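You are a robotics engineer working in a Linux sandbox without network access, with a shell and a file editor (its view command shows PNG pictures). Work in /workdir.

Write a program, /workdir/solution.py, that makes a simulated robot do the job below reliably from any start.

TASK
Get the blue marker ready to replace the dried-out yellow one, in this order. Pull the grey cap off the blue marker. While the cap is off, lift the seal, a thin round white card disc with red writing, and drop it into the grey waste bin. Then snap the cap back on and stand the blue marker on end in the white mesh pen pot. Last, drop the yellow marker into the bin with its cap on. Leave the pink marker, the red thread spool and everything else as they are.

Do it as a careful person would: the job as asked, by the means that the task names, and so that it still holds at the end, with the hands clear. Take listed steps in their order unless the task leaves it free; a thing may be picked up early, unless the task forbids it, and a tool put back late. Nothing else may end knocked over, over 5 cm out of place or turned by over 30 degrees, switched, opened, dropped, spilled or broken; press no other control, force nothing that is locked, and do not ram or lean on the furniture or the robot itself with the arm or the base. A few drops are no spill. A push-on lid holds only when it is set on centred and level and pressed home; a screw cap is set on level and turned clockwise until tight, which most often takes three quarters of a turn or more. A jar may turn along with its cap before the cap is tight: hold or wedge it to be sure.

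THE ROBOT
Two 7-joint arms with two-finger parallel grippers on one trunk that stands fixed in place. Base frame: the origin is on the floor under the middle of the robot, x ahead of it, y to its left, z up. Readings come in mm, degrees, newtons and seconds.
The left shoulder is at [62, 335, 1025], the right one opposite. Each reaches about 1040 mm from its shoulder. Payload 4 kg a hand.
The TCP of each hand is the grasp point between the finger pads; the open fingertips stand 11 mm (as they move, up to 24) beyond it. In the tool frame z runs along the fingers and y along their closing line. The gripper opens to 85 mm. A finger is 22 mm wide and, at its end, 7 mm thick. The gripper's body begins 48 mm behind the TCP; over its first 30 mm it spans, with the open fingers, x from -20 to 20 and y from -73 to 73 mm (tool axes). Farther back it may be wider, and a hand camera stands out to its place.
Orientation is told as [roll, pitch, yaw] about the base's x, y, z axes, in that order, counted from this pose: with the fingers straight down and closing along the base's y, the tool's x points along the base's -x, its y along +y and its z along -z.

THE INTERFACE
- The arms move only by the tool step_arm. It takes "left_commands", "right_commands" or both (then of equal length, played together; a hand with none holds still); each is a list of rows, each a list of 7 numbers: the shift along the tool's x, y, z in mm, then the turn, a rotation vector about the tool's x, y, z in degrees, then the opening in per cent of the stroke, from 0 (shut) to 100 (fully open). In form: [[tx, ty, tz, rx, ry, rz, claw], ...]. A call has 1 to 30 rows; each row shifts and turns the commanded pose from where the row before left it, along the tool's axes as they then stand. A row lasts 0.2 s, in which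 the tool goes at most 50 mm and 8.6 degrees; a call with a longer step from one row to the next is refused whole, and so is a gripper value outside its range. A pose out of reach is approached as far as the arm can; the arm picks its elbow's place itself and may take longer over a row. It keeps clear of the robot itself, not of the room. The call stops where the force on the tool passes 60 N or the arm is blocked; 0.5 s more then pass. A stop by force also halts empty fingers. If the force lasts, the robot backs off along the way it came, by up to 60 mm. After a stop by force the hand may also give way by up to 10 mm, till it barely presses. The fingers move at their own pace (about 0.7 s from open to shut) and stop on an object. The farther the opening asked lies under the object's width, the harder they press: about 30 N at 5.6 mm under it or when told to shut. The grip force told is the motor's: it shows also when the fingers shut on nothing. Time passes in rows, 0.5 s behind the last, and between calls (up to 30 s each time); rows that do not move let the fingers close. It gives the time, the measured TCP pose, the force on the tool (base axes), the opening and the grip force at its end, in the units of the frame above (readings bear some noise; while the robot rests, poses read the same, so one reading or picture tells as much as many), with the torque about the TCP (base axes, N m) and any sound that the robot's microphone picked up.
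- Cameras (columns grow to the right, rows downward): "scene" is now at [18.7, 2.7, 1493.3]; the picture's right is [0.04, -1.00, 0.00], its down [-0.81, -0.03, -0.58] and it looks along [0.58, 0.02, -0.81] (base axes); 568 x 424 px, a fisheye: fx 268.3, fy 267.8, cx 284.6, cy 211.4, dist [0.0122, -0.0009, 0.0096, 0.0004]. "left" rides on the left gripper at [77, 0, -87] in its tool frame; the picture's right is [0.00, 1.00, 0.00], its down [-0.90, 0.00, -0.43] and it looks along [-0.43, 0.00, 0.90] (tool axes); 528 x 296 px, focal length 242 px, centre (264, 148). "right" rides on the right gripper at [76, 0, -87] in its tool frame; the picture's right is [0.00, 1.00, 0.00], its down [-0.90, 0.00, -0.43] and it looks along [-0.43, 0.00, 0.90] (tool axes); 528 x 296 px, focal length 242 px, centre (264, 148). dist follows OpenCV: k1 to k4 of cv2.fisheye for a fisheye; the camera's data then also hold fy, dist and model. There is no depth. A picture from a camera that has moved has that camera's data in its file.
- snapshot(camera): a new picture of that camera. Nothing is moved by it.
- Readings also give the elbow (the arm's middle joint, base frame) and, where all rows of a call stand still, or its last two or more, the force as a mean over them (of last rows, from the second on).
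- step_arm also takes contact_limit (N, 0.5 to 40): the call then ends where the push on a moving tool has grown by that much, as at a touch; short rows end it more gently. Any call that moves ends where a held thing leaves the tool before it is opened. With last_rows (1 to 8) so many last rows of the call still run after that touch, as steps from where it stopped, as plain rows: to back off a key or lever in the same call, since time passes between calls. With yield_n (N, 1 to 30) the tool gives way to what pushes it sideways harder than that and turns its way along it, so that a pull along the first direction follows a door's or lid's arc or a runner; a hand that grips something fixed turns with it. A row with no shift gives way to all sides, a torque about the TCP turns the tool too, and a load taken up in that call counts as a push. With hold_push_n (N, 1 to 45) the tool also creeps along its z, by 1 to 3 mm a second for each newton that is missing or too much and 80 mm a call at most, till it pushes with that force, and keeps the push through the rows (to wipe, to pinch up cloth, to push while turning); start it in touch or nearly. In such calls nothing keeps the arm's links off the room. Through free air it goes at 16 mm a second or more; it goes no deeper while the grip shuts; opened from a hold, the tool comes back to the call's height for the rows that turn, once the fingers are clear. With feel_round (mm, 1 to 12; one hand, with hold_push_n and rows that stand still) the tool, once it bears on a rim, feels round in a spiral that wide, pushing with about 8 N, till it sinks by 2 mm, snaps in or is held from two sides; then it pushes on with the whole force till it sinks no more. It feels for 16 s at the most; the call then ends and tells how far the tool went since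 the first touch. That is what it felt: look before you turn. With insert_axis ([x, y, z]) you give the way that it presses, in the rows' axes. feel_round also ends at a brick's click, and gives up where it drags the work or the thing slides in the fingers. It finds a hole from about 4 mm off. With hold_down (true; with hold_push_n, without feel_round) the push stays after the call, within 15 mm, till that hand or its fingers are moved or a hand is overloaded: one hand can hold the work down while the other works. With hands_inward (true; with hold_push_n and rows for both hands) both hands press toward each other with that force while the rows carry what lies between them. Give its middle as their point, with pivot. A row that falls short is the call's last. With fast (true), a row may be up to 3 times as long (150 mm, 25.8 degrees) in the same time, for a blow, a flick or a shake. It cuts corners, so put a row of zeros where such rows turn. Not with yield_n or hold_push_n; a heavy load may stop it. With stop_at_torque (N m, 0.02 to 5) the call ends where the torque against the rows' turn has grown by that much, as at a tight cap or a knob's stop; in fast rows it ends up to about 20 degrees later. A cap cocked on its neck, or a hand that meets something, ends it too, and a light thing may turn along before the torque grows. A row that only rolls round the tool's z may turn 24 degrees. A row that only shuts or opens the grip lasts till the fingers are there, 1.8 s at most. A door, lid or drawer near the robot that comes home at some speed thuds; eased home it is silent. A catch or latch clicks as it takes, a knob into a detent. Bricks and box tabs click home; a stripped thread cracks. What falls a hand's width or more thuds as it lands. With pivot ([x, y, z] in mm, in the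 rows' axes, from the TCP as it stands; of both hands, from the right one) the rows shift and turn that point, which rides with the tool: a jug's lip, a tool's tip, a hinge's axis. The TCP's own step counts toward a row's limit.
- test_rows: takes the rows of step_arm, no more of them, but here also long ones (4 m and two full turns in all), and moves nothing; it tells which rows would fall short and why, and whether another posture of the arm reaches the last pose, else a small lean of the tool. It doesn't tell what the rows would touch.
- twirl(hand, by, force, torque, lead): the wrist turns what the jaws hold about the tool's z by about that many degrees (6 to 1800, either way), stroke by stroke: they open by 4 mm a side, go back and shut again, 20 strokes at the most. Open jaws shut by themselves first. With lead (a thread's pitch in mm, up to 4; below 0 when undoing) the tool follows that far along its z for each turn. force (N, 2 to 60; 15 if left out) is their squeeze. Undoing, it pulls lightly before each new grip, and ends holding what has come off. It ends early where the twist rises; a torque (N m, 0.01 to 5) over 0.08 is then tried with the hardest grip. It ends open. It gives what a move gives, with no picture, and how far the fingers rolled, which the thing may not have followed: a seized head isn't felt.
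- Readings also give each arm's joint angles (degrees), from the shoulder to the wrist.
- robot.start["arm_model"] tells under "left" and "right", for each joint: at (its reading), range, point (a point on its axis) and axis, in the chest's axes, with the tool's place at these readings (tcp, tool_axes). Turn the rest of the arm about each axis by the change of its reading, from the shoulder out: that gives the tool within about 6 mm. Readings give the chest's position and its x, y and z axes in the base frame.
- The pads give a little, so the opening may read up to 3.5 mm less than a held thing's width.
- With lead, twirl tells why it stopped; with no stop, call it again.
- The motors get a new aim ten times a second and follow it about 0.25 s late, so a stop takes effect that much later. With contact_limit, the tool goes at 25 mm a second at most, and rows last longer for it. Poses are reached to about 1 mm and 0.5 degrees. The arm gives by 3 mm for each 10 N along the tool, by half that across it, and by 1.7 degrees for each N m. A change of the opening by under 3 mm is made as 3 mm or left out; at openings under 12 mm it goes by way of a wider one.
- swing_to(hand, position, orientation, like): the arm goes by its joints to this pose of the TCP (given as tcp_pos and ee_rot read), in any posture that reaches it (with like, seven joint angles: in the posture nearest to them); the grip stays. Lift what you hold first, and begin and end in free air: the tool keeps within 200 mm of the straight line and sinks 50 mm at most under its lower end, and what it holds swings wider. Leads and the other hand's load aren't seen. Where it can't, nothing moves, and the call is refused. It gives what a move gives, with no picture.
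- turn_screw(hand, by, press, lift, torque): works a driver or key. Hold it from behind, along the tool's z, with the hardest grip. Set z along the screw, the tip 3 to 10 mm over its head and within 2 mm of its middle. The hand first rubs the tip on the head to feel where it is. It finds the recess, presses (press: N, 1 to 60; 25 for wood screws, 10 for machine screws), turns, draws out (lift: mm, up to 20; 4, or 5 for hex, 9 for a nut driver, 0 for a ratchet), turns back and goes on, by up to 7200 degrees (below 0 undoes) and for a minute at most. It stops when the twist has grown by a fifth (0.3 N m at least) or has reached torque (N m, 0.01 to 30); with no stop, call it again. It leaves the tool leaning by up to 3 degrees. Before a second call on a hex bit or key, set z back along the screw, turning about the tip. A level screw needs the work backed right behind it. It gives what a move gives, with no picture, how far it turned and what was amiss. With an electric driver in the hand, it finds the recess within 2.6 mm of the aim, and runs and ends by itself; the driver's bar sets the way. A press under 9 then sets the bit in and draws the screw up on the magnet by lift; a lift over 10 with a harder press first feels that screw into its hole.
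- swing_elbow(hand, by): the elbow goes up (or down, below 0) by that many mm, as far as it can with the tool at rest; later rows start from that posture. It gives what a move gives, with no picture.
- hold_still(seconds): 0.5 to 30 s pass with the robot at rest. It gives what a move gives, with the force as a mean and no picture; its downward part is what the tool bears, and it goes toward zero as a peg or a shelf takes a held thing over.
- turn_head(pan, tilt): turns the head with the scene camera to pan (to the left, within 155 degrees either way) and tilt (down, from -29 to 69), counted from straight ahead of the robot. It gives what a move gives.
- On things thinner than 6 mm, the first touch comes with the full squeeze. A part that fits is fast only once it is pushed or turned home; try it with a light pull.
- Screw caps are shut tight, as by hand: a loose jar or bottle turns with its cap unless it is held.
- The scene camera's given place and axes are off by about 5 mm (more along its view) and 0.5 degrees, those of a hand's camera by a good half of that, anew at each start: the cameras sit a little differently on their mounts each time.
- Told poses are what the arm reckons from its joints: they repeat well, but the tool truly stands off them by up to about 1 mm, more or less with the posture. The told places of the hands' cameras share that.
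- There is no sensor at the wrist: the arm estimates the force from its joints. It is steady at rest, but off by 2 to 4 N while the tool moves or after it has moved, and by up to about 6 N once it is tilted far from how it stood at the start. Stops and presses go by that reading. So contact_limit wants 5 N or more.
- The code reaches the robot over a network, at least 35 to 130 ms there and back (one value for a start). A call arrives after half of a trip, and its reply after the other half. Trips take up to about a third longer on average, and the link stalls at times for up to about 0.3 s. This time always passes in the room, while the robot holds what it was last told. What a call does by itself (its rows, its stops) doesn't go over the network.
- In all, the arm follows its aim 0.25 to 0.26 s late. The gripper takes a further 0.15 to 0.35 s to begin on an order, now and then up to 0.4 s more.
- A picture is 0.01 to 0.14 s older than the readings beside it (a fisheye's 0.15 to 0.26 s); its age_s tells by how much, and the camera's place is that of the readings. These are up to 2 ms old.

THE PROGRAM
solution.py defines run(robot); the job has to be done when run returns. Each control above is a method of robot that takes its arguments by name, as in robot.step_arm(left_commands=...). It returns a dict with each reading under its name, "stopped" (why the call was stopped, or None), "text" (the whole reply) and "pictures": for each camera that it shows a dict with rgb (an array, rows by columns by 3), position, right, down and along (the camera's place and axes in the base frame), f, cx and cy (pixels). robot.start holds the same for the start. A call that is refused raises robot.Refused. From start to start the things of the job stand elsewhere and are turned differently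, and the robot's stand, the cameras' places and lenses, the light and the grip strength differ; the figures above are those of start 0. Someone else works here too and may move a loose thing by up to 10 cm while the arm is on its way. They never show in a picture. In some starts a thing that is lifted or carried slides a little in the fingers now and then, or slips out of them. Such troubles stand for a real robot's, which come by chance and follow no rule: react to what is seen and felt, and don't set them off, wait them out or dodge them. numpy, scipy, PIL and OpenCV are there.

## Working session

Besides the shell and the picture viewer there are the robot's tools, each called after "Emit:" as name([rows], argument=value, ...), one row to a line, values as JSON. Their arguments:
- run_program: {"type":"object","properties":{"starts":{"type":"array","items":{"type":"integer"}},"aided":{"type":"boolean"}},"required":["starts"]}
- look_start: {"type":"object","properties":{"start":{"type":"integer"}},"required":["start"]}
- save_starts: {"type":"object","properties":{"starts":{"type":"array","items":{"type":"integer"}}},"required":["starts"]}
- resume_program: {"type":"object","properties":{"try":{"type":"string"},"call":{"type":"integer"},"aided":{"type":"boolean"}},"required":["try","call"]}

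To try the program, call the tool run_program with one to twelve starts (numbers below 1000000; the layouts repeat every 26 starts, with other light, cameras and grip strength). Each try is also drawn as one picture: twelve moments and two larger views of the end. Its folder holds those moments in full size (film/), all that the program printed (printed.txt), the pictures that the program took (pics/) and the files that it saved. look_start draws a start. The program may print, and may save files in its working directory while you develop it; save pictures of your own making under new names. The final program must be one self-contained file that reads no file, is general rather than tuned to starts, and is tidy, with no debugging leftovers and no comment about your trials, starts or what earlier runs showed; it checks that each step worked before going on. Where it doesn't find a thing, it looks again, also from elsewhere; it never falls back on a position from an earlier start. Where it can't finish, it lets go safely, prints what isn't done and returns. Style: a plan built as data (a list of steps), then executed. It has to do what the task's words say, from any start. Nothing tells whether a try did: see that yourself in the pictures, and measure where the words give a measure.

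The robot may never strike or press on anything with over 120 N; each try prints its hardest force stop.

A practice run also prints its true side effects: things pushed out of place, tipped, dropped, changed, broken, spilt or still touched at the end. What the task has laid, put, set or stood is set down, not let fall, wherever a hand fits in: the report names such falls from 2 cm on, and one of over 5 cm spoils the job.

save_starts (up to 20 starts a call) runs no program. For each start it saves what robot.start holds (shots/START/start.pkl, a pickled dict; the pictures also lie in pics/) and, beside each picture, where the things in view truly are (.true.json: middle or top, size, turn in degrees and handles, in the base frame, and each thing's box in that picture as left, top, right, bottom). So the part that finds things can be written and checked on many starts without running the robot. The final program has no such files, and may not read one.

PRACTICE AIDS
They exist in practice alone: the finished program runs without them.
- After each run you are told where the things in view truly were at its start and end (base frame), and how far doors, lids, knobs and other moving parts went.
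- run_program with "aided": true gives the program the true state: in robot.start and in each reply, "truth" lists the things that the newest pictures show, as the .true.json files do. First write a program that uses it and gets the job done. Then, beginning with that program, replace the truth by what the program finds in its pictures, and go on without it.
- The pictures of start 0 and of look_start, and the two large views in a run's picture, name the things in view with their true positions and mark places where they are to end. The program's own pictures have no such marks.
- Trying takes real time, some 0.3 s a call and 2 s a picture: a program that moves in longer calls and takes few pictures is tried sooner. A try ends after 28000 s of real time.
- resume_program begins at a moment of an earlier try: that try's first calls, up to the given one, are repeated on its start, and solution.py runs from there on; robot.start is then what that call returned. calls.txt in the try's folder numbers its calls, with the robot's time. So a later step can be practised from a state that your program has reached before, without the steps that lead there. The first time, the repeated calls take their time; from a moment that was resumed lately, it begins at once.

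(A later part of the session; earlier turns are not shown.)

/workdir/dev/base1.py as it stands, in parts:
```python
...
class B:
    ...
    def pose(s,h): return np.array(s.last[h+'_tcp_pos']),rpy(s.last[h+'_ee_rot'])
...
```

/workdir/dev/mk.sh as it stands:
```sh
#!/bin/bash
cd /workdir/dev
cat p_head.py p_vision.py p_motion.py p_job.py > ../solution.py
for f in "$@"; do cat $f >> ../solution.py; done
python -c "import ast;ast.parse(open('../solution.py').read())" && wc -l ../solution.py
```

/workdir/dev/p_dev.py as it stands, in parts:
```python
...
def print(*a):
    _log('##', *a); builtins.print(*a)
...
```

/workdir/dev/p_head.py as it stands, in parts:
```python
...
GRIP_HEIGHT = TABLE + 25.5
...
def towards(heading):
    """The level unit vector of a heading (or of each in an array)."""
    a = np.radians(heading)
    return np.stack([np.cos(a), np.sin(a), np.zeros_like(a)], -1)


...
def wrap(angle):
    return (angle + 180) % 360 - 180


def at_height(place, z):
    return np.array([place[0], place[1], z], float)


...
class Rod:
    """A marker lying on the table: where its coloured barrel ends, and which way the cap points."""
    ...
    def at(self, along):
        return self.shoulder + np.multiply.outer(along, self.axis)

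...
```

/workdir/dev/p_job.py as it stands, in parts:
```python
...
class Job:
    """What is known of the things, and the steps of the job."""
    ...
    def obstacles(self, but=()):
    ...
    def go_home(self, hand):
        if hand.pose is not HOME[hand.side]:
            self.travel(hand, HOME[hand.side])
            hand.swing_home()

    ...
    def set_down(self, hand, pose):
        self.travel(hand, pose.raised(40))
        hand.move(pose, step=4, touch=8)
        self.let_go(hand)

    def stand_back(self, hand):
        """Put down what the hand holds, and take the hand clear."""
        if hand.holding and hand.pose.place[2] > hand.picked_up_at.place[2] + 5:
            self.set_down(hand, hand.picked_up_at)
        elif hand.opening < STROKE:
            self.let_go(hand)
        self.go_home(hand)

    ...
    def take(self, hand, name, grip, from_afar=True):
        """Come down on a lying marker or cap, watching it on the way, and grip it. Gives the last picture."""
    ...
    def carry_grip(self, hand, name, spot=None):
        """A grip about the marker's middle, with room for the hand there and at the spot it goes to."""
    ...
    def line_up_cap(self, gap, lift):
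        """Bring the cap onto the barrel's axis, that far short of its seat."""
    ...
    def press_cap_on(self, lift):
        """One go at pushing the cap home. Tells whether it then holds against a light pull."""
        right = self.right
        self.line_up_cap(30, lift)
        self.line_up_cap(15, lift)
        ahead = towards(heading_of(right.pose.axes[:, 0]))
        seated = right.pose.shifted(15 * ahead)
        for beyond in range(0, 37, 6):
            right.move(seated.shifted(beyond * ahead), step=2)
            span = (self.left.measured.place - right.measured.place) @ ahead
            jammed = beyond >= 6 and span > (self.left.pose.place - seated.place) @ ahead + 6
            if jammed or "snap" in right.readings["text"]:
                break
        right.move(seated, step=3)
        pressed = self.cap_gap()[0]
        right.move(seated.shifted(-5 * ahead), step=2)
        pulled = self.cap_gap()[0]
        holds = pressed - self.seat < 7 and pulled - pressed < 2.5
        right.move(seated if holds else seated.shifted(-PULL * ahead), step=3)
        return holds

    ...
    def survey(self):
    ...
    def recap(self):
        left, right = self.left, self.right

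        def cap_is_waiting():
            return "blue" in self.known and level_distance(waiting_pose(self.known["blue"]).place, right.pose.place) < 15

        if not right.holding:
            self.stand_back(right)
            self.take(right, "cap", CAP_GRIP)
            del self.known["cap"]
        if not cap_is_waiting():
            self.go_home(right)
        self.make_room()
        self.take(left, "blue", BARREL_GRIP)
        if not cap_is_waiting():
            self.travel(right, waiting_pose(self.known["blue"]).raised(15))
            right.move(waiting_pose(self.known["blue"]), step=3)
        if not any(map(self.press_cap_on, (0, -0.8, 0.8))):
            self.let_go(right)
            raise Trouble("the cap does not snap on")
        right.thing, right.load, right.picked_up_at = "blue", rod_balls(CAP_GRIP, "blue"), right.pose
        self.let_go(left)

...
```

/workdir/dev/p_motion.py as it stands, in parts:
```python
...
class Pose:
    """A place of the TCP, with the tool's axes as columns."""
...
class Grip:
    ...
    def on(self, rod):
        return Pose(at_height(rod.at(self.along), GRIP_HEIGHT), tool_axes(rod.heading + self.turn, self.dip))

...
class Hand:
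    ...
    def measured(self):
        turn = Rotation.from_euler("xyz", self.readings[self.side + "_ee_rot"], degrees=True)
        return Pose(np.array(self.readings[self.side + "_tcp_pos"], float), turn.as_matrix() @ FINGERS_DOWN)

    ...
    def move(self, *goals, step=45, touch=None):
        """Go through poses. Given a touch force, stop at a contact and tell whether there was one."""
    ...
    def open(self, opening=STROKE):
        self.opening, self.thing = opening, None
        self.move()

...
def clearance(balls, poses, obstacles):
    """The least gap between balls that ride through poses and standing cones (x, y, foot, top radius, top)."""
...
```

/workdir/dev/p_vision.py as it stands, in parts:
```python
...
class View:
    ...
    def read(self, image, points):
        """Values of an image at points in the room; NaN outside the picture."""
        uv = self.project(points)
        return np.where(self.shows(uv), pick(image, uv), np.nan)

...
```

```bash
cd /workdir/dev && cat > f_shift.py <<'EOF'

def _shift(job, name, lo=35, hi=100, only_x=False):
    g = job.robot.rng
    d = g.uniform(lo, hi) * towards(g.choice([0, 180.]) if only_x else g.uniform(0, 360))
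    k = job.known.get(name)
    if k is None: return
    job.known[name] = Rod(k.shoulder + d, k.heading + g.uniform(-20, 20)) if isinstance(k, Rod) else k + d
    if name == 'seal': job.known['spool'] = job.known['seal']
    print('SHIFT', name, d)
_done = set()
def _hook(method, after=False):
    f = getattr(Job, method)
    def wrapped(self, *a, **k):
        import sys
        fr = sys._getframe(1); st = []
        while fr: st.append(fr.f_code.co_name); fr = fr.f_back
        step = next(x for x in st if x in ('uncap', 'bin_seal', 'recap', 'stand_in_pot', 'bin_yellow', 'survey'))
        name = next(x for x in a if isinstance(x, str)); key = (method, step, name)
        if 'pull_cap' in st or 'cap_gap' in st or key in _done: return f(self, *a, **k)
        _done.add(key)
        if not after: _shift(self, name)
        r = f(self, *a, **k)
        if after and self.robot.rng.random() < 0.5: _shift(self, name, only_x=True)
        return r
    setattr(Job, method, wrapped)
_hook('take'); _hook('sight'); _hook('watch', True)
EOF
./mk.sh p_dev.py f_shift.py
```

```text
1420 ../solution.py
```

Emit:
run_program(starts=[140,141,142,143,144,145], aided=true)

```text
start 140: the program ran to its end; ended at 187 s after 172 calls; force stops 0; side effects: none; picture: runs/024_start140/film.png
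truly, at the start (base frame, mm): marker middle [600.0, -202.0, 768.0], turned -90.0 degrees; round greeting topper middle [600.0, -60.0, 803.0], turned -90.0 degrees; pen pot top [506.0, -520.0, 764.0], turned 114.0 degrees; marker middle [580.0, 38.0, 768.0], turned -90.0 degrees
truly, at the end (base frame, mm): marker middle [507.0, -512.0, 829.0], turned 87.0 degrees; round greeting topper middle [521.0, 258.0, 764.0], turned -91.0 degrees; bin top [552.0, 284.0, 764.0], turned 90.0 degrees; pen pot top [506.0, -520.0, 764.0], turned 114.0 degrees; marker middle [560.0, 282.0, 772.0], turned -94.0 degrees; marker cap middle [507.0, -512.0, 886.0], turned 88.0 degrees; waste bin middle [552.0, 284.0, 895.0], turned 90.0 degrees; pen pot middle [506.0, -520.0, 809.0], turned 114.0 degrees
truly, parts that move: gift box lip turns from 0 (shut) to 36 (open) degrees: -0 at the start, -0 to -0 on the way, -0 at the end; tapered flap turns from 90 (shut) to -2 (open) degrees: -2 at the start, -2 to -2 on the way, -2 at the end; gift box side turns from 0 (shut) to 10 (open) degrees: 0 at the start, 0 to 0 on the way, 0 at the end; square flap turns from 90 (shut) to 6 (open) degrees: 6 at the start, 6 to 6 on the way, 6 at the end; rhinestone pack end turns from -30 (shut) to 30 (open) degrees: 16.5 at the start, 16.5 to 16.5 on the way, 16.5 at the end; gift box lip turns from 0 (shut) to 36 (open) degrees: -0 at the start, -0 to -0 on the way, -0 at the end; gift box lip turns from 0 (shut) to 36 (open) degrees: -0 at the start, -0 to -0 on the way, -0 at the end; card blank front turns from 0 (shut) to 150 (open) degrees: 30 at the start, 30 to 30 on the way, 30 at the end
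SHIFT blue [28.  36.4  0. ]
Could not pull the cap off the blue marker: the blue marker has been moved.
SHIFT seal [ 26.3 -79.2   0. ]
SHIFT bin [ -6.7 -42.2   0. ]
Could not drop the seal into the bin: stopped in row 3 (left hand): the held thing left the tool; the commanded pose is now the measured one.
SHIFT blue [-44.9 -24.1   0. ]
Could not snap the cap back on: the blue marker has been moved.
SHIFT pot [-43.7 -68.9   0. ]
SHIFT yellow [12.7 39.   0. ]
Could not drop the yellow marker into the bin: the yellow marker has been moved.
SHIFT bin [ 81.5 -43.5   0. ]
The job is done.

start 141: the program ran to its end; ended at 193 s after 182 calls; force stops 0; side effects: none; picture: runs/024_start141/film.png
truly, at the start (base frame, mm): marker middle [550.0, -152.0, 768.0], turned -90.0 degrees; round greeting topper middle [550.0, -10.0, 803.0], turned -90.0 degrees; pen pot top [622.0, -380.0, 764.0], turned 112.0 degrees; marker middle [530.0, 88.0, 768.0], turned -90.0 degrees; waste bin middle [467.0, 322.0, 895.0], turned 173.0 degrees
truly, at the end (base frame, mm): marker middle [622.0, -384.0, 829.0], turned 105.0 degrees; round greeting topper middle [449.0, 320.0, 764.0], turned -111.0 degrees; bin top [467.0, 322.0, 764.0], turned 173.0 degrees; marker middle [468.0, 325.0, 772.0], turned 178.0 degrees; marker cap middle [622.0, -384.0, 886.0], turned 105.0 degrees; waste bin middle [467.0, 322.0, 895.0], turned 173.0 degrees; pen pot middle [622.0, -380.0, 809.0], turned 112.0 degrees; marker cap middle [466.0, 267.0, 772.0], turned 178.0 degrees
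truly, parts that move: gift box lip turns from 0 (shut) to 36 (open) degrees: -0 at the start, -0 to -0 on the way, -0 at the end; tapered flap turns from 90 (shut) to -2 (open) degrees: -2 at the start, -2 to -2 on the way, -2 at the end; gift box side turns from 0 (shut) to 10 (open) degrees: 0 at the start, 0 to 0 on the way, 0 at the end; square flap turns from 90 (shut) to 6 (open) degrees: 6 at the start, 6 to 6 on the way, 6 at the end; rhinestone pack end turns from -30 (shut) to 30 (open) degrees: 16.5 at the start, 16.5 to 16.5 on the way, 16.5 at the end; gift box lip turns from 0 (shut) to 36 (open) degrees: -0 at the start, -0 to -0 on the way, -0 at the end; card blank front turns from 0 (shut) to 150 (open) degrees: 30 at the start, 30 to 30 on the way, 30 at the end; gift box lip turns from 0 (shut) to 36 (open) degrees: -0 at the start, -0 to -0 on the way, -0 at the end
SHIFT blue [-37.2   9.5   0. ]
Could not pull the cap off the blue marker: the blue marker has been moved.
SHIFT seal [ 59.1 -18.7   0. ]
SHIFT bin [-57.4  43.5   0. ]
SHIFT blue [ 75.7 -34.5   0. ]
Could not snap the cap back on: the blue marker has been moved.
SHIFT pot [ -1.7 -48.2   0. ]
SHIFT yellow [-20.8  60.8   0. ]
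Could not drop the yellow marker into the bin: the yellow marker is not where it was.
SHIFT bin [37.4 86.1  0. ]
The job is done.

start 142: the program ran to its end; ended at 331 s after 308 calls; force stops 0; side effects: none; picture: runs/024_start142/film.png
truly, at the start (base frame, mm): marker middle [600.0, -102.0, 768.0], turned -90.0 degrees; round greeting topper middle [600.0, 40.0, 803.0], turned -90.0 degrees; pen pot top [588.0, -411.0, 764.0], turned -15.0 degrees; marker middle [580.0, 138.0, 768.0], turned -90.0 degrees; waste bin middle [529.0, 345.0, 895.0], turned -95.0 degrees
truly, at the end (base frame, mm): marker middle [591.0, -413.0, 829.0], turned 102.0 degrees; round greeting topper middle [489.0, 351.0, 764.0], turned -103.0 degrees; bin top [529.0, 345.0, 764.0], turned -95.0 degrees; pen pot top [588.0, -411.0, 764.0], turned -15.0 degrees; marker middle [564.0, 343.0, 772.0], turned 119.0 degrees; marker cap middle [591.0, -413.0, 886.0], turned 57.0 degrees; waste bin middle [529.0, 345.0, 895.0], turned -95.0 degrees; pen pot middle [588.0, -411.0, 809.0], turned -15.0 degrees
truly, parts that move: gift box lip turns from 0 (shut) to 36 (open) degrees: -0 at the start, -0 to -0 on the way, -0 at the end; tapered flap turns from 90 (shut) to -2 (open) degrees: -2 at the start, -2 to -2 on the way, -2 at the end; gift box side turns from 0 (shut) to 10 (open) degrees: 0 at the start, 0 to 0 on the way, 0 at the end; square flap turns from 90 (shut) to 6 (open) degrees: 6 at the start, 6 to 6 on the way, 6 at the end; rhinestone pack end turns from -30 (shut) to 30 (open) degrees: 16.5 at the start, 16.5 to 16.5 on the way, 16.5 at the end; gift box lip turns from 0 (shut) to 36 (open) degrees: -0 at the start, -0 to -0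 on the way, -0 at the end; gift box lip turns from 0 (shut) to 36 (open) degrees: -0 at the start, -0 to -0 on the way, -0 at the end; square flap turns from 90 (shut) to 5 (open) degrees: 5 at the start, 5 to 5 on the way, 5 at the end
SHIFT blue [-55.4   1.7   0. ]
Could not pull the cap off the blue marker: the blue marker has been moved.
SHIFT seal [-19.4 -38.3   0. ]
SHIFT bin [-51.9  11.8   0. ]
SHIFT blue [ 20.5 -53.9   0. ]
Could not snap the cap back on: the blue marker is not where it was.
Could not snap the cap back on: stopped in row 1 (right hand): the held thing left the tool; the commanded pose is now the measured one.
SHIFT cap [-69.6   0.    0. ]
Could not snap the cap back on: the cap is not where it was.
Could not snap the cap back on: the cap does not snap on.
SHIFT pot [ 19.4 -38.2   0. ]
SHIFT yellow [44.7 70.9  0. ]
Could not drop the yellow marker into the bin: the yellow marker is not where it was.
SHIFT bin [-7.3 40.6  0. ]
The job is done.

start 143: the program ran to its end; ended at 191 s after 177 calls; force stops 0; side effects: none; picture: runs/024_start143/film.png
truly, at the start (base frame, mm): marker middle [600.0, -152.0, 768.0], turned -90.0 degrees; round greeting topper middle [600.0, -10.0, 803.0], turned -90.0 degrees; pen pot top [502.0, -540.0, 764.0], turned -93.0 degrees; marker middle [580.0, 88.0, 768.0], turned -90.0 degrees
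truly, at the end (base frame, mm): marker middle [503.0, -539.0, 829.0], turned 85.0 degrees; round greeting topper middle [497.0, 373.0, 764.0], turned -105.0 degrees; bin top [538.0, 381.0, 764.0], turned -32.0 degrees; pen pot top [502.0, -540.0, 764.0], turned -93.0 degrees; marker middle [583.0, 383.0, 772.0], turned 171.0 degrees; marker cap middle [503.0, -539.0, 886.0], turned 85.0 degrees; waste bin middle [538.0, 381.0, 895.0], turned -32.0 degrees; pen pot middle [502.0, -540.0, 809.0], turned -93.0 degrees
truly, parts that move: gift box lip turns from 0 (shut) to 36 (open) degrees: -0 at the start, -0 to -0 on the way, -0 at the end; gift box side turns from 0 (shut) to 10 (open) degrees: 0 at the start, 0 to 0 on the way, 0 at the end; tapered flap turns from 90 (shut) to -2 (open) degrees: -2 at the start, -2 to -2 on the way, -2 at the end; square flap turns from 90 (shut) to 6 (open) degrees: 6 at the start, 6 to 6 on the way, 6 at the end; rhinestone pack end turns from -30 (shut) to 30 (open) degrees: 16.5 at the start, 16.5 to 16.5 on the way, 16.5 at the end; gift box lip turns from 0 (shut) to 36 (open) degrees: -0 at the start, -0 to -0 on the way, -0 at the end; card blank front turns from 0 (shut) to 150 (open) degrees: 30 at the start, 30 to 30 on the way, 30 at the end
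SHIFT blue [ 5.6 61.7  0. ]
Could not pull the cap off the blue marker: the blue marker has been moved.
SHIFT seal [ 40.  -84.4   0. ]
SHIFT bin [ -7.3 -51.7   0. ]
SHIFT blue [ 34.6 -70.3   0. ]
Could not snap the cap back on: the blue marker is not where it was.
SHIFT pot [-9.4 40.1  0. ]
SHIFT yellow [ 84.7 -48.7   0. ]
Could not drop the yellow marker into the bin: the yellow marker has been moved.
SHIFT bin [ 73.8 -66.6   0. ]
The job is done.

start 144: the program ran to its end; ended at 205 s after 188 calls; force stops 0; side effects: none; picture: runs/024_start144/film.png
truly, at the start (base frame, mm): marker middle [600.0, -152.0, 768.0], turned -90.0 degrees; round greeting topper middle [600.0, -10.0, 803.0], turned -90.0 degrees; pen pot top [494.0, -533.0, 764.0], turned 152.0 degrees; marker middle [580.0, 88.0, 768.0], turned -90.0 degrees; waste bin middle [539.0, 346.0, 895.0], turned 17.0 degrees
truly, at the end (base frame, mm): marker middle [495.0, -536.0, 829.0], turned 85.0 degrees; round greeting topper middle [523.0, 344.0, 764.0], turned -68.0 degrees; bin top [539.0, 346.0, 764.0], turned 17.0 degrees; pen pot top [494.0, -533.0, 764.0], turned 152.0 degrees; marker middle [547.0, 346.0, 772.0], turned 18.0 degrees; marker cap middle [495.0, -536.0, 886.0], turned 85.0 degrees; waste bin middle [539.0, 346.0, 895.0], turned 17.0 degrees; pen pot middle [494.0, -533.0, 809.0], turned 152.0 degrees
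truly, parts that move: gift box lip turns from 0 (shut) to 36 (open) degrees: -0 at the start, -0 to -0 on the way, -0 at the end; tapered flap turns from 90 (shut) to -2 (open) degrees: -2 at the start, -2 to -2 on the way, -2 at the end; gift box side turns from 0 (shut) to 10 (open) degrees: 0 at the start, 0 to 0 on the way, 0 at the end; square flap turns from 90 (shut) to 6 (open) degrees: 6 at the start, 6 to 6 on the way, 6 at the end; rhinestone pack end turns from -30 (shut) to 30 (open) degrees: 16.5 at the start, 16.5 to 16.5 on the way, 16.5 at the end; gift box lip turns from 0 (shut) to 36 (open) degrees: -0 at the start, -0 to -0 on the way, -0 at the end; gift box lip turns from 0 (shut) to 36 (open) degrees: -0 at the start, -0 to -0 on the way, -0 at the end; card blank front turns from 0 (shut) to 150 (open) degrees: 30 at the start, 30 to 30 on the way, 30 at the end
SHIFT blue [-31.7 -34.2   0. ]
Could not pull the cap off the blue marker: the blue marker has been moved.
SHIFT seal [-43.6  29.8   0. ]
SHIFT bin [-47.8 -55.8   0. ]
SHIFT blue [ 58.1 -28.6   0. ]
Could not snap the cap back on: the blue marker has been moved.
SHIFT pot [-65.  -25.5   0. ]
SHIFT yellow [-14.1  35.9   0. ]
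Could not drop the yellow marker into the bin: the yellow marker has been moved.
SHIFT bin [-33.4 -51.3   0. ]
The job is done.

start 145: the program ran to its end; ended at 184 s after 169 calls; force stops 0; side effects: none; picture: runs/024_start145/film.png
truly, at the start (base frame, mm): marker middle [600.0, -202.0, 768.0], turned -90.0 degrees; round greeting topper middle [600.0, -60.0, 803.0], turned -90.0 degrees; pen pot top [514.0, -447.0, 764.0], turned 5.0 degrees; marker middle [580.0, 38.0, 768.0], turned -90.0 degrees
truly, at the end (base frame, mm): marker middle [516.0, -449.0, 829.0], turned 97.0 degrees; round greeting topper middle [530.0, 354.0, 764.0], turned -104.0 degrees; bin top [538.0, 357.0, 764.0], turned -20.0 degrees; pen pot top [514.0, -447.0, 764.0], turned 5.0 degrees; marker middle [562.0, 362.0, 772.0], turned -53.0 degrees; marker cap middle [516.0, -449.0, 886.0], turned 96.0 degrees; waste bin middle [538.0, 357.0, 895.0], turned -20.0 degrees; pen pot middle [514.0, -447.0, 809.0], turned 5.0 degrees
truly, parts that move: gift box lip turns from 0 (shut) to 36 (open) degrees: -0 at the start, -0 to -0 on the way, -0 at the end; gift box side turns from 0 (shut) to 10 (open) degrees: 0 at the start, 0 to 0 on the way, 0 at the end; tapered flap turns from 90 (shut) to -2 (open) degrees: -2 at the start, -2 to -2 on the way, -2 at the end; square flap turns from 90 (shut) to 6 (open) degrees: 6 at the start, 6 to 6 on the way, 6 at the end; rhinestone pack end turns from -30 (shut) to 30 (open) degrees: 16.5 at the start, 16.5 to 16.5 on the way, 16.5 at the end; gift box lip turns from 0 (shut) to 36 (open) degrees: -0 at the start, -0 to -0 on the way, -0 at the end; gift box lip turns from 0 (shut) to 36 (open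) degrees: -0 at the start, -0 to -0 on the way, -0 at the end; card blank front turns from 0 (shut) to 150 (open) degrees: 30 at the start, 30 to 30 on the way, 30 at the end
SHIFT blue [-63.5  48.8   0. ]
Could not pull the cap off the blue marker: the blue marker has been moved.
SHIFT seal [-22.1 -43.3   0. ]
SHIFT bin [94.2  4.4  0. ]
SHIFT blue [-36.4  78.7   0. ]
Could not snap the cap back on: the blue marker has been moved.
SHIFT pot [-22.3 -37.4   0. ]
SHIFT yellow [-17.   80.9   0. ]
Could not drop the yellow marker into the bin: the yellow marker is not where it was.
SHIFT bin [-30.6 -21.3   0. ]
The job is done.
```

```bash
cd /workdir/runs && sed -n '/recap/,/SHIFT pot/p' 024_start142/log.txt | grep -v "test \|open<\|swing_home" | sed 's/<[a-z_]*<[a-z_<]*//; s/ q \[[^]]*\]//' | cut -c1-170 | sed -n '8,200p' | grep -v "= watch\|snap right watch$" | head -120
```

```text
88 r travel 93.4 [ 479.8 -400.3 1170.2] F [-1.3, 0.4, -1.6] w 15.2
91 snap scene overview marker cap[486, -403, 1152]/150.0/55
   = locate  [ 608.4 -106.1  768. ] -91.0
93 snap scene overview
95 l travel 100.7 [609.7 -45.6 898.2] F [1.9, -0.1, -0.2] w 84.7
96 snap left watch
97 l take<recap 102.0 [601.6 -70.  820.7] F [1.6, -0.7, 1.0] w 84.7
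98 snap left watch marker cap[485, -403, 1152]/150.0/55
99 l take<recap 103.8 [600.1 -70.7 803.9] F [0.9, 1.2, 2.7] w 38.1
100 l take<recap 105.2 [600.1 -70.3 785.1] F [1.2, 1.1, 2.1] w 38.1
101 l shut 106.6 [600.1 -70.3 785.8] F [1.2, 1.2, 1.3] w 15.5
103 r travel<recap 109.7 [ 600.7 -213.4  800.9] F [-1.7, 0.5, 0.4] w 15.2
104 r recap 110.8 [ 601.4 -212.9  801.9] F [-0.2, 0.3, 0.3] w 0.0 stopped in row 1 (right hand): the held thing left the tool; the commanded pose is now the measured one
## Could not snap the cap back on: stopped in row 1 (right hand): the held thing left the tool; the commanded pose is now the measured one.
106 r let_go 113.5 [ 601.3 -253.6  859. ] F [-1.2, 0.4, -0.6] w 38.1
109 r travel 117.7 [ 478.5 -400.6 1169.9] F [-2.0, 0.5, -1.1] w 84.7
112 l let_go 121.2 [599.8 -29.1 842.7] F [0.8, 0.5, 0.8] w 37.7
115 l travel 126.2 [ 479.5  301.5 1220. ] F [-0.8, 1.4, -0.7] w 85.1
117 snap right look_from
   = locate  [ 606. -152.  768.] -90.0
119 r travel 129.9 [ 606.  -263.   898.1] F [-2.1, 0.6, -1.8] w 84.7
120 snap right watch marker cap[606, -209, 768]/0.0/90
## SHIFT cap [-69.6   0.    0. ]
121 r take<recap 131.4 [ 540.4 -213.9  820.1] F [-1.5, -0.4, -1.2] w 84.7
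## Could not snap the cap back on: the cap is not where it was.
124 r travel 134.3 [ 479.4 -400.7 1170.7] F [-0.6, 1.6, -2.1] w 84.7
127 snap scene overview
129 r travel 138.8 [ 520.2 -199.2 1079.6] F [-1.8, 1.3, -0.6] w 84.7
130 snap right look_from
132 r travel 141.5 [ 479.8 -400.3 1170.6] F [-0.4, 1.9, -1.9] w 84.7
   = locate  [ 607.  -153.5  768. ] -90.0
135 r travel 144.8 [ 606.7 -264.9  898.4] F [-1.4, -0.3, 0.3] w 84.7
137 r take<recap 146.3 [ 606.7 -215.4  819.9] F [-1.6, -0.7, -1.6] w 84.7
139 r take<recap 148.2 [ 605.8 -215.4  803.4] F [-1.0, -0.7, -1.1] w 38.5
140 r take<recap 149.6 [ 605.3 -215.3  785.2] F [-1.3, -1.0, 0.6] w 38.5
141 r shut 150.8 [ 605.4 -215.3  786.1] F [-2.0, -0.7, 2.8] w 15.5
143 snap scene overview marker cap[606, -209, 769]/-1.0/90
145 l travel 155.1 [600.7 -39.4 898. ] F [-0.3, 1.1, -0.6] w 85.1
146 snap left watch
147 l take<recap 156.6 [600.  -70.5 821. ] F [1.7, 0.1, 0.1] w 85.1
148 snap left watch
149 l take<recap 158.3 [600.8 -71.1 804.1] F [0.0, 1.0, 1.5] w 37.7
150 l take<recap 159.8 [601.  -70.5 785.6] F [0.3, 1.8, 1.2] w 37.7
151 l shut 161.2 [600.9 -70.4 785.7] F [0.0, 2.0, 1.8] w 15.5
152 snap right watch marker[601, -102, 768]/-3.0/90
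   = cap_gap [73.   4.2  0.3] 
153 r line_up_cap 162.7 [ 601.  -197.2  786.1] F [-1.7, -1.5, 0.9] w 15.5
154 snap right watch marker cap[601, -191, 769]/-1.0/90
   = cap_gap [55.1  0.3 -0.2] 
   = cap_gap [55.2  0.3 -0.2] 
156 r line_up_cap 164.3 [ 601.  -181.1  786.2] F [-1.8, -1.2, 0.6] w 15.5
157 snap right watch marker cap[601, -175, 769]/0.0/90
   = cap_gap [39.6  0.1 -0.2] 
158 r press_cap_on<recap 166.7 [ 602.  -172.   786.2] F [-1.4, -9.6, 2.6] w 15.5
159 r press_cap_on<recap 167.9 [ 602.9 -169.3  786.4] F [-0.5, -11.5, 3.6] w 15.5
160 r press_cap_on<recap 168.9 [ 602.8 -169.7  786.4] F [1.7, -5.6, 2.5] w 15.5
161 snap right watch marker[603, -96, 768]/-59.0/90 marker cap[603, -164, 769]/0.0/90
   = cap_gap [34.3 -0.8  0.3] 
162 r press_cap_on<recap 170.2 [ 601.5 -172.1  786.2] F [0.4, -2.9, 1.3] w 15.5
163 snap right watch marker[603, -98, 768]/-45.0/90 marker cap[602, -166, 769]/0.0/90
   = cap_gap [34.5 -0.9  0.1] 
164 r press_cap_on<recap 173.9 [ 601.1 -214.2  786.1] F [0.0, 3.2, 3.3] w 15.5
   = press_cap_on False 
165 snap right watch marker[601, -103, 768]/6.0/90 marker cap[601, -208, 769]/-1.0/91
   = cap_gap [71.5 -0.1 -0.3] 
166 r line_up_cap 175.5 [ 602.1 -202.   786.2] F [0.3, -5.2, 6.5] w 15.5
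167 snap right watch marker cap[602, -196, 769]/0.0/90
   = cap_gap [59.2  1.2 -0.1] 
168 r line_up_cap 176.6 [ 601.1 -197.6  786.1] F [-0.7, -3.3, 5.8] w 15.5
   = cap_gap [54.9  0.3  0.2] 
   = cap_gap [54.8  0.2  0.3] 
171 r line_up_cap 178.3 [ 600.7 -181.1  786.3] F [-1.5, -2.2, 3.6] w 15.5
   = cap_gap [39.  -0.3 -0.1] 
173 r press_cap_on<recap 180.6 [ 601.7 -172.6  786.3] F [-2.9, -10.2, 7.9] w 15.5
174 r press_cap_on<recap 181.8 [ 602.3 -169.5  786.3] F [-1.8, -14.4, 8.3] w 15.5
175 r press_cap_on<recap 182.8 [ 602.2 -169.6  786.3] F [-0.1, -7.5, 6.8] w 15.5
176 snap right watch marker[603, -97, 768]/-54.0/90
   = cap_gap [33.9 -0.5  0.5] 
177 r press_cap_on<recap 184.2 [ 602.1 -171.   786.4] F [1.0, -2.7, 4.0] w 15.5
178 snap right watch marker[602, -98, 768]/-42.0/90 marker cap[602, -165, 769]/0.0/90
   = cap_gap [34.1 -0.6  0.2] 
179 r press_cap_on<recap 187.9 [ 599.5 -209.5  786.4] F [-2.7, 4.0, 6.1] w 15.5
   = press_cap_on False 
180 snap right watch marker cap[600, -203, 769]/-1.0/91
   = cap_gap [66.9 -1.6 -0.1] 
181 r line_up_cap 189.2 [ 601.8 -202.8  786.1] F [-0.3, -2.5, 5.0] w 15.5
182 snap right watch marker cap[602, -197, 769]/0.0/90
   = cap_gap [60.4  0.9  0.1] 
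183 r line_up_cap 190.4 [ 601.4 -197.1  786.2] F [0.4, -4.3, 5.8] w 15.5
   = cap_gap [54.8  0.2  0.3] 
   = cap_gap [54.9  0.2  0.3] 
186 r line_up_cap 192.1 [ 600.8 -181.2  786.4] F [-3.0, -5.2, 6.8] w 15.5
   = cap_gap [39.3 -0.1 -0.1] 
188 r press_cap_on<recap 194.4 [ 601.9 -172.4  786.4] F [-2.9, -10.0, 5.0] w 15.5
189 r press_cap_on<recap 195.6 [ 602.4 -169.6  786.4] F [-1.7, -12.3, 7.7] w 15.5
190 r press_cap_on<recap 196.6 [ 602.4 -169.6  786.3] F [0.3, -5.6, 6.5] w 15.5
191 snap right watch marker cap[602, -164, 769]/0.0/90
   = cap_gap [34.3 -1.  -0. ] 
192 r press_cap_on<recap 198.0 [ 601.6 -171.1  786.4] F [0.5, -2.7, 5.5] w 15.5
193 snap right watch marker[602, -97, 768]/-48.0/90
   = cap_gap [34.5 -1.2 -0.1] 
194 r press_cap_on<recap 201.8 [ 599.8 -209.9  786.1] F [-1.1, 5.8, 7.5] w 15.5
   = press_cap_on False 
196 r let_go<recap 205.4 [ 601.1 -256.3  841.2] F [-1.4, 0.1, -1.3] w 37.7
## Could not snap the cap back on: the cap does not snap on.
199 r travel 210.1 [ 479.  -402.8 1168.1] F [1.2, 1.4, -1.4] w 84.7
202 l let_go 214.2 [600.1 -31.  842.4] F [2.8, 1.5, 0.7] w 37.7
205 l travel 219.1 [ 478.6  300.  1219.8] F [-1.1, 0.8, 0.3] w 84.7
208 r travel 222.4 [ 519.7 -199.2 1079.1] F [-1.7, 2.2, 0.3] w 84.7
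209 snap right look_from marker cap[600, -202, 768]/2.0/90
211 r travel 224.9 [ 480.  -400.1 1170.6] F [-0.7, 1.1, -1.3] w 84.7
   = locate  [ 599.3 -146.6  768. ] -90.0
214 r travel 228.3 [ 599.4 -258.1  898.1] F [-0.3, 0.4, -0.2] w 84.7
216 r take<recap 229.7 [ 599.8 -207.2  821. ] F [-1.7, 2.3, 0.2] w 84.7
218 r take<recap 231.5 [ 599.5 -208.2  803.6] F [-1.3, 0.5, 1.0] w 37.7
219 r take<recap 232.9 [ 600.  -208.2  785.1] F [0.1, 0.5, 0.0] w 37.7
220 r shut 234.3 [ 599.6 -208.2  786.2] F [1.0, 1.5, 2.2] w 15.5
222 snap scene overview
224 l travel 239.2 [602.6 -38.3 899.5] F [1.2, 0.8, -0.6] w 85.1
225 snap left watch
```

```bash
cd /workdir/dev && python - <<'EOF'
s=open('p_job.py').read()
s=s.replace('''        """One go at pushing the cap home. Tells whether it then holds against a light pull."""
        right = self.right
        self.line_up_cap(30, lift)
        self.line_up_cap(15, lift)
''','''        """One go at pushing the cap home, that much higher than the barrel. Tells whether it holds a light pull."""
        left, right = self.left, self.right
        if lift:
            left.move(Pose(at_height(left.pose.place, GRIP_HEIGHT + max(-lift, 0)), left.pose.axes))
        for gap in (30, 15):
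            self.line_up_cap(gap, max(lift, 0))
''')
s=s.replace('''            span = (self.left.measured.place - right.measured.place) @ ahead
            jammed = beyond >= 6 and span > (self.left.pose.place - seated.place) @ ahead + 6
''','''            span = (left.measured.place - right.measured.place) @ ahead
            jammed = beyond >= 6 and span > (left.pose.place - seated.place) @ ahead + 6
''')
s=s.replace("(0, -0.8, 0.8)","(0, -1.3, 1.3)")
open('p_job.py','w').write(s)
EOF
cat > f_pre.py <<'EOF'

FAULTS = [lambda g: ['drop', 'blue', int(g.integers(1, 14))], lambda g: ['drop', 'yellow', int(g.integers(1, 16))]]
_real = _run
def _run(robot):
    fault, robot.fault = robot.fault, None
    job = Job(robot); job.survey(); g = robot.rng
    for name in ('blue', 'yellow'):
        for _ in range(200):
            rod = job.known[name]; h = rod.heading + g.uniform(-1, 1) * g.choice([20, 60, 180])
            spot = Rod(rod.at(-39) + g.uniform(50, 100) * towards(g.uniform(0, 360)) + 39 * towards(h), wrap(h))
            pts = spot.at(np.linspace(-100, 32, 12))
            if pts[:, 0].max() > job.known['spool'][0] + 100 or pts[:, 0].min() < job.known['spool'][0] - 165: continue
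            if clearance(np.c_[pts, np.full(12, 8)], [Pose(np.zeros(3), np.eye(3))], job.obstacles(but=[name])) < 8: continue
            try: grip = job.carry_grip(job.left, name, spot)
            except Trouble: continue
            print('PRE', name, spot.at(-39), round(spot.heading))
            try:
                job.take(job.left, name, grip); del job.known[name]; job.set_down(job.left, grip.on(spot)); job.known[name] = spot
            except Trouble as e: print('pre failed', e); job.stand_back(job.left)
            job.go_home(job.left)
            break
    robot.start = dict(job.left.readings); robot.fault = fault
    _real(robot)
EOF
./mk.sh p_dev.py f_pre.py
```

```text
1419 ../solution.py
```

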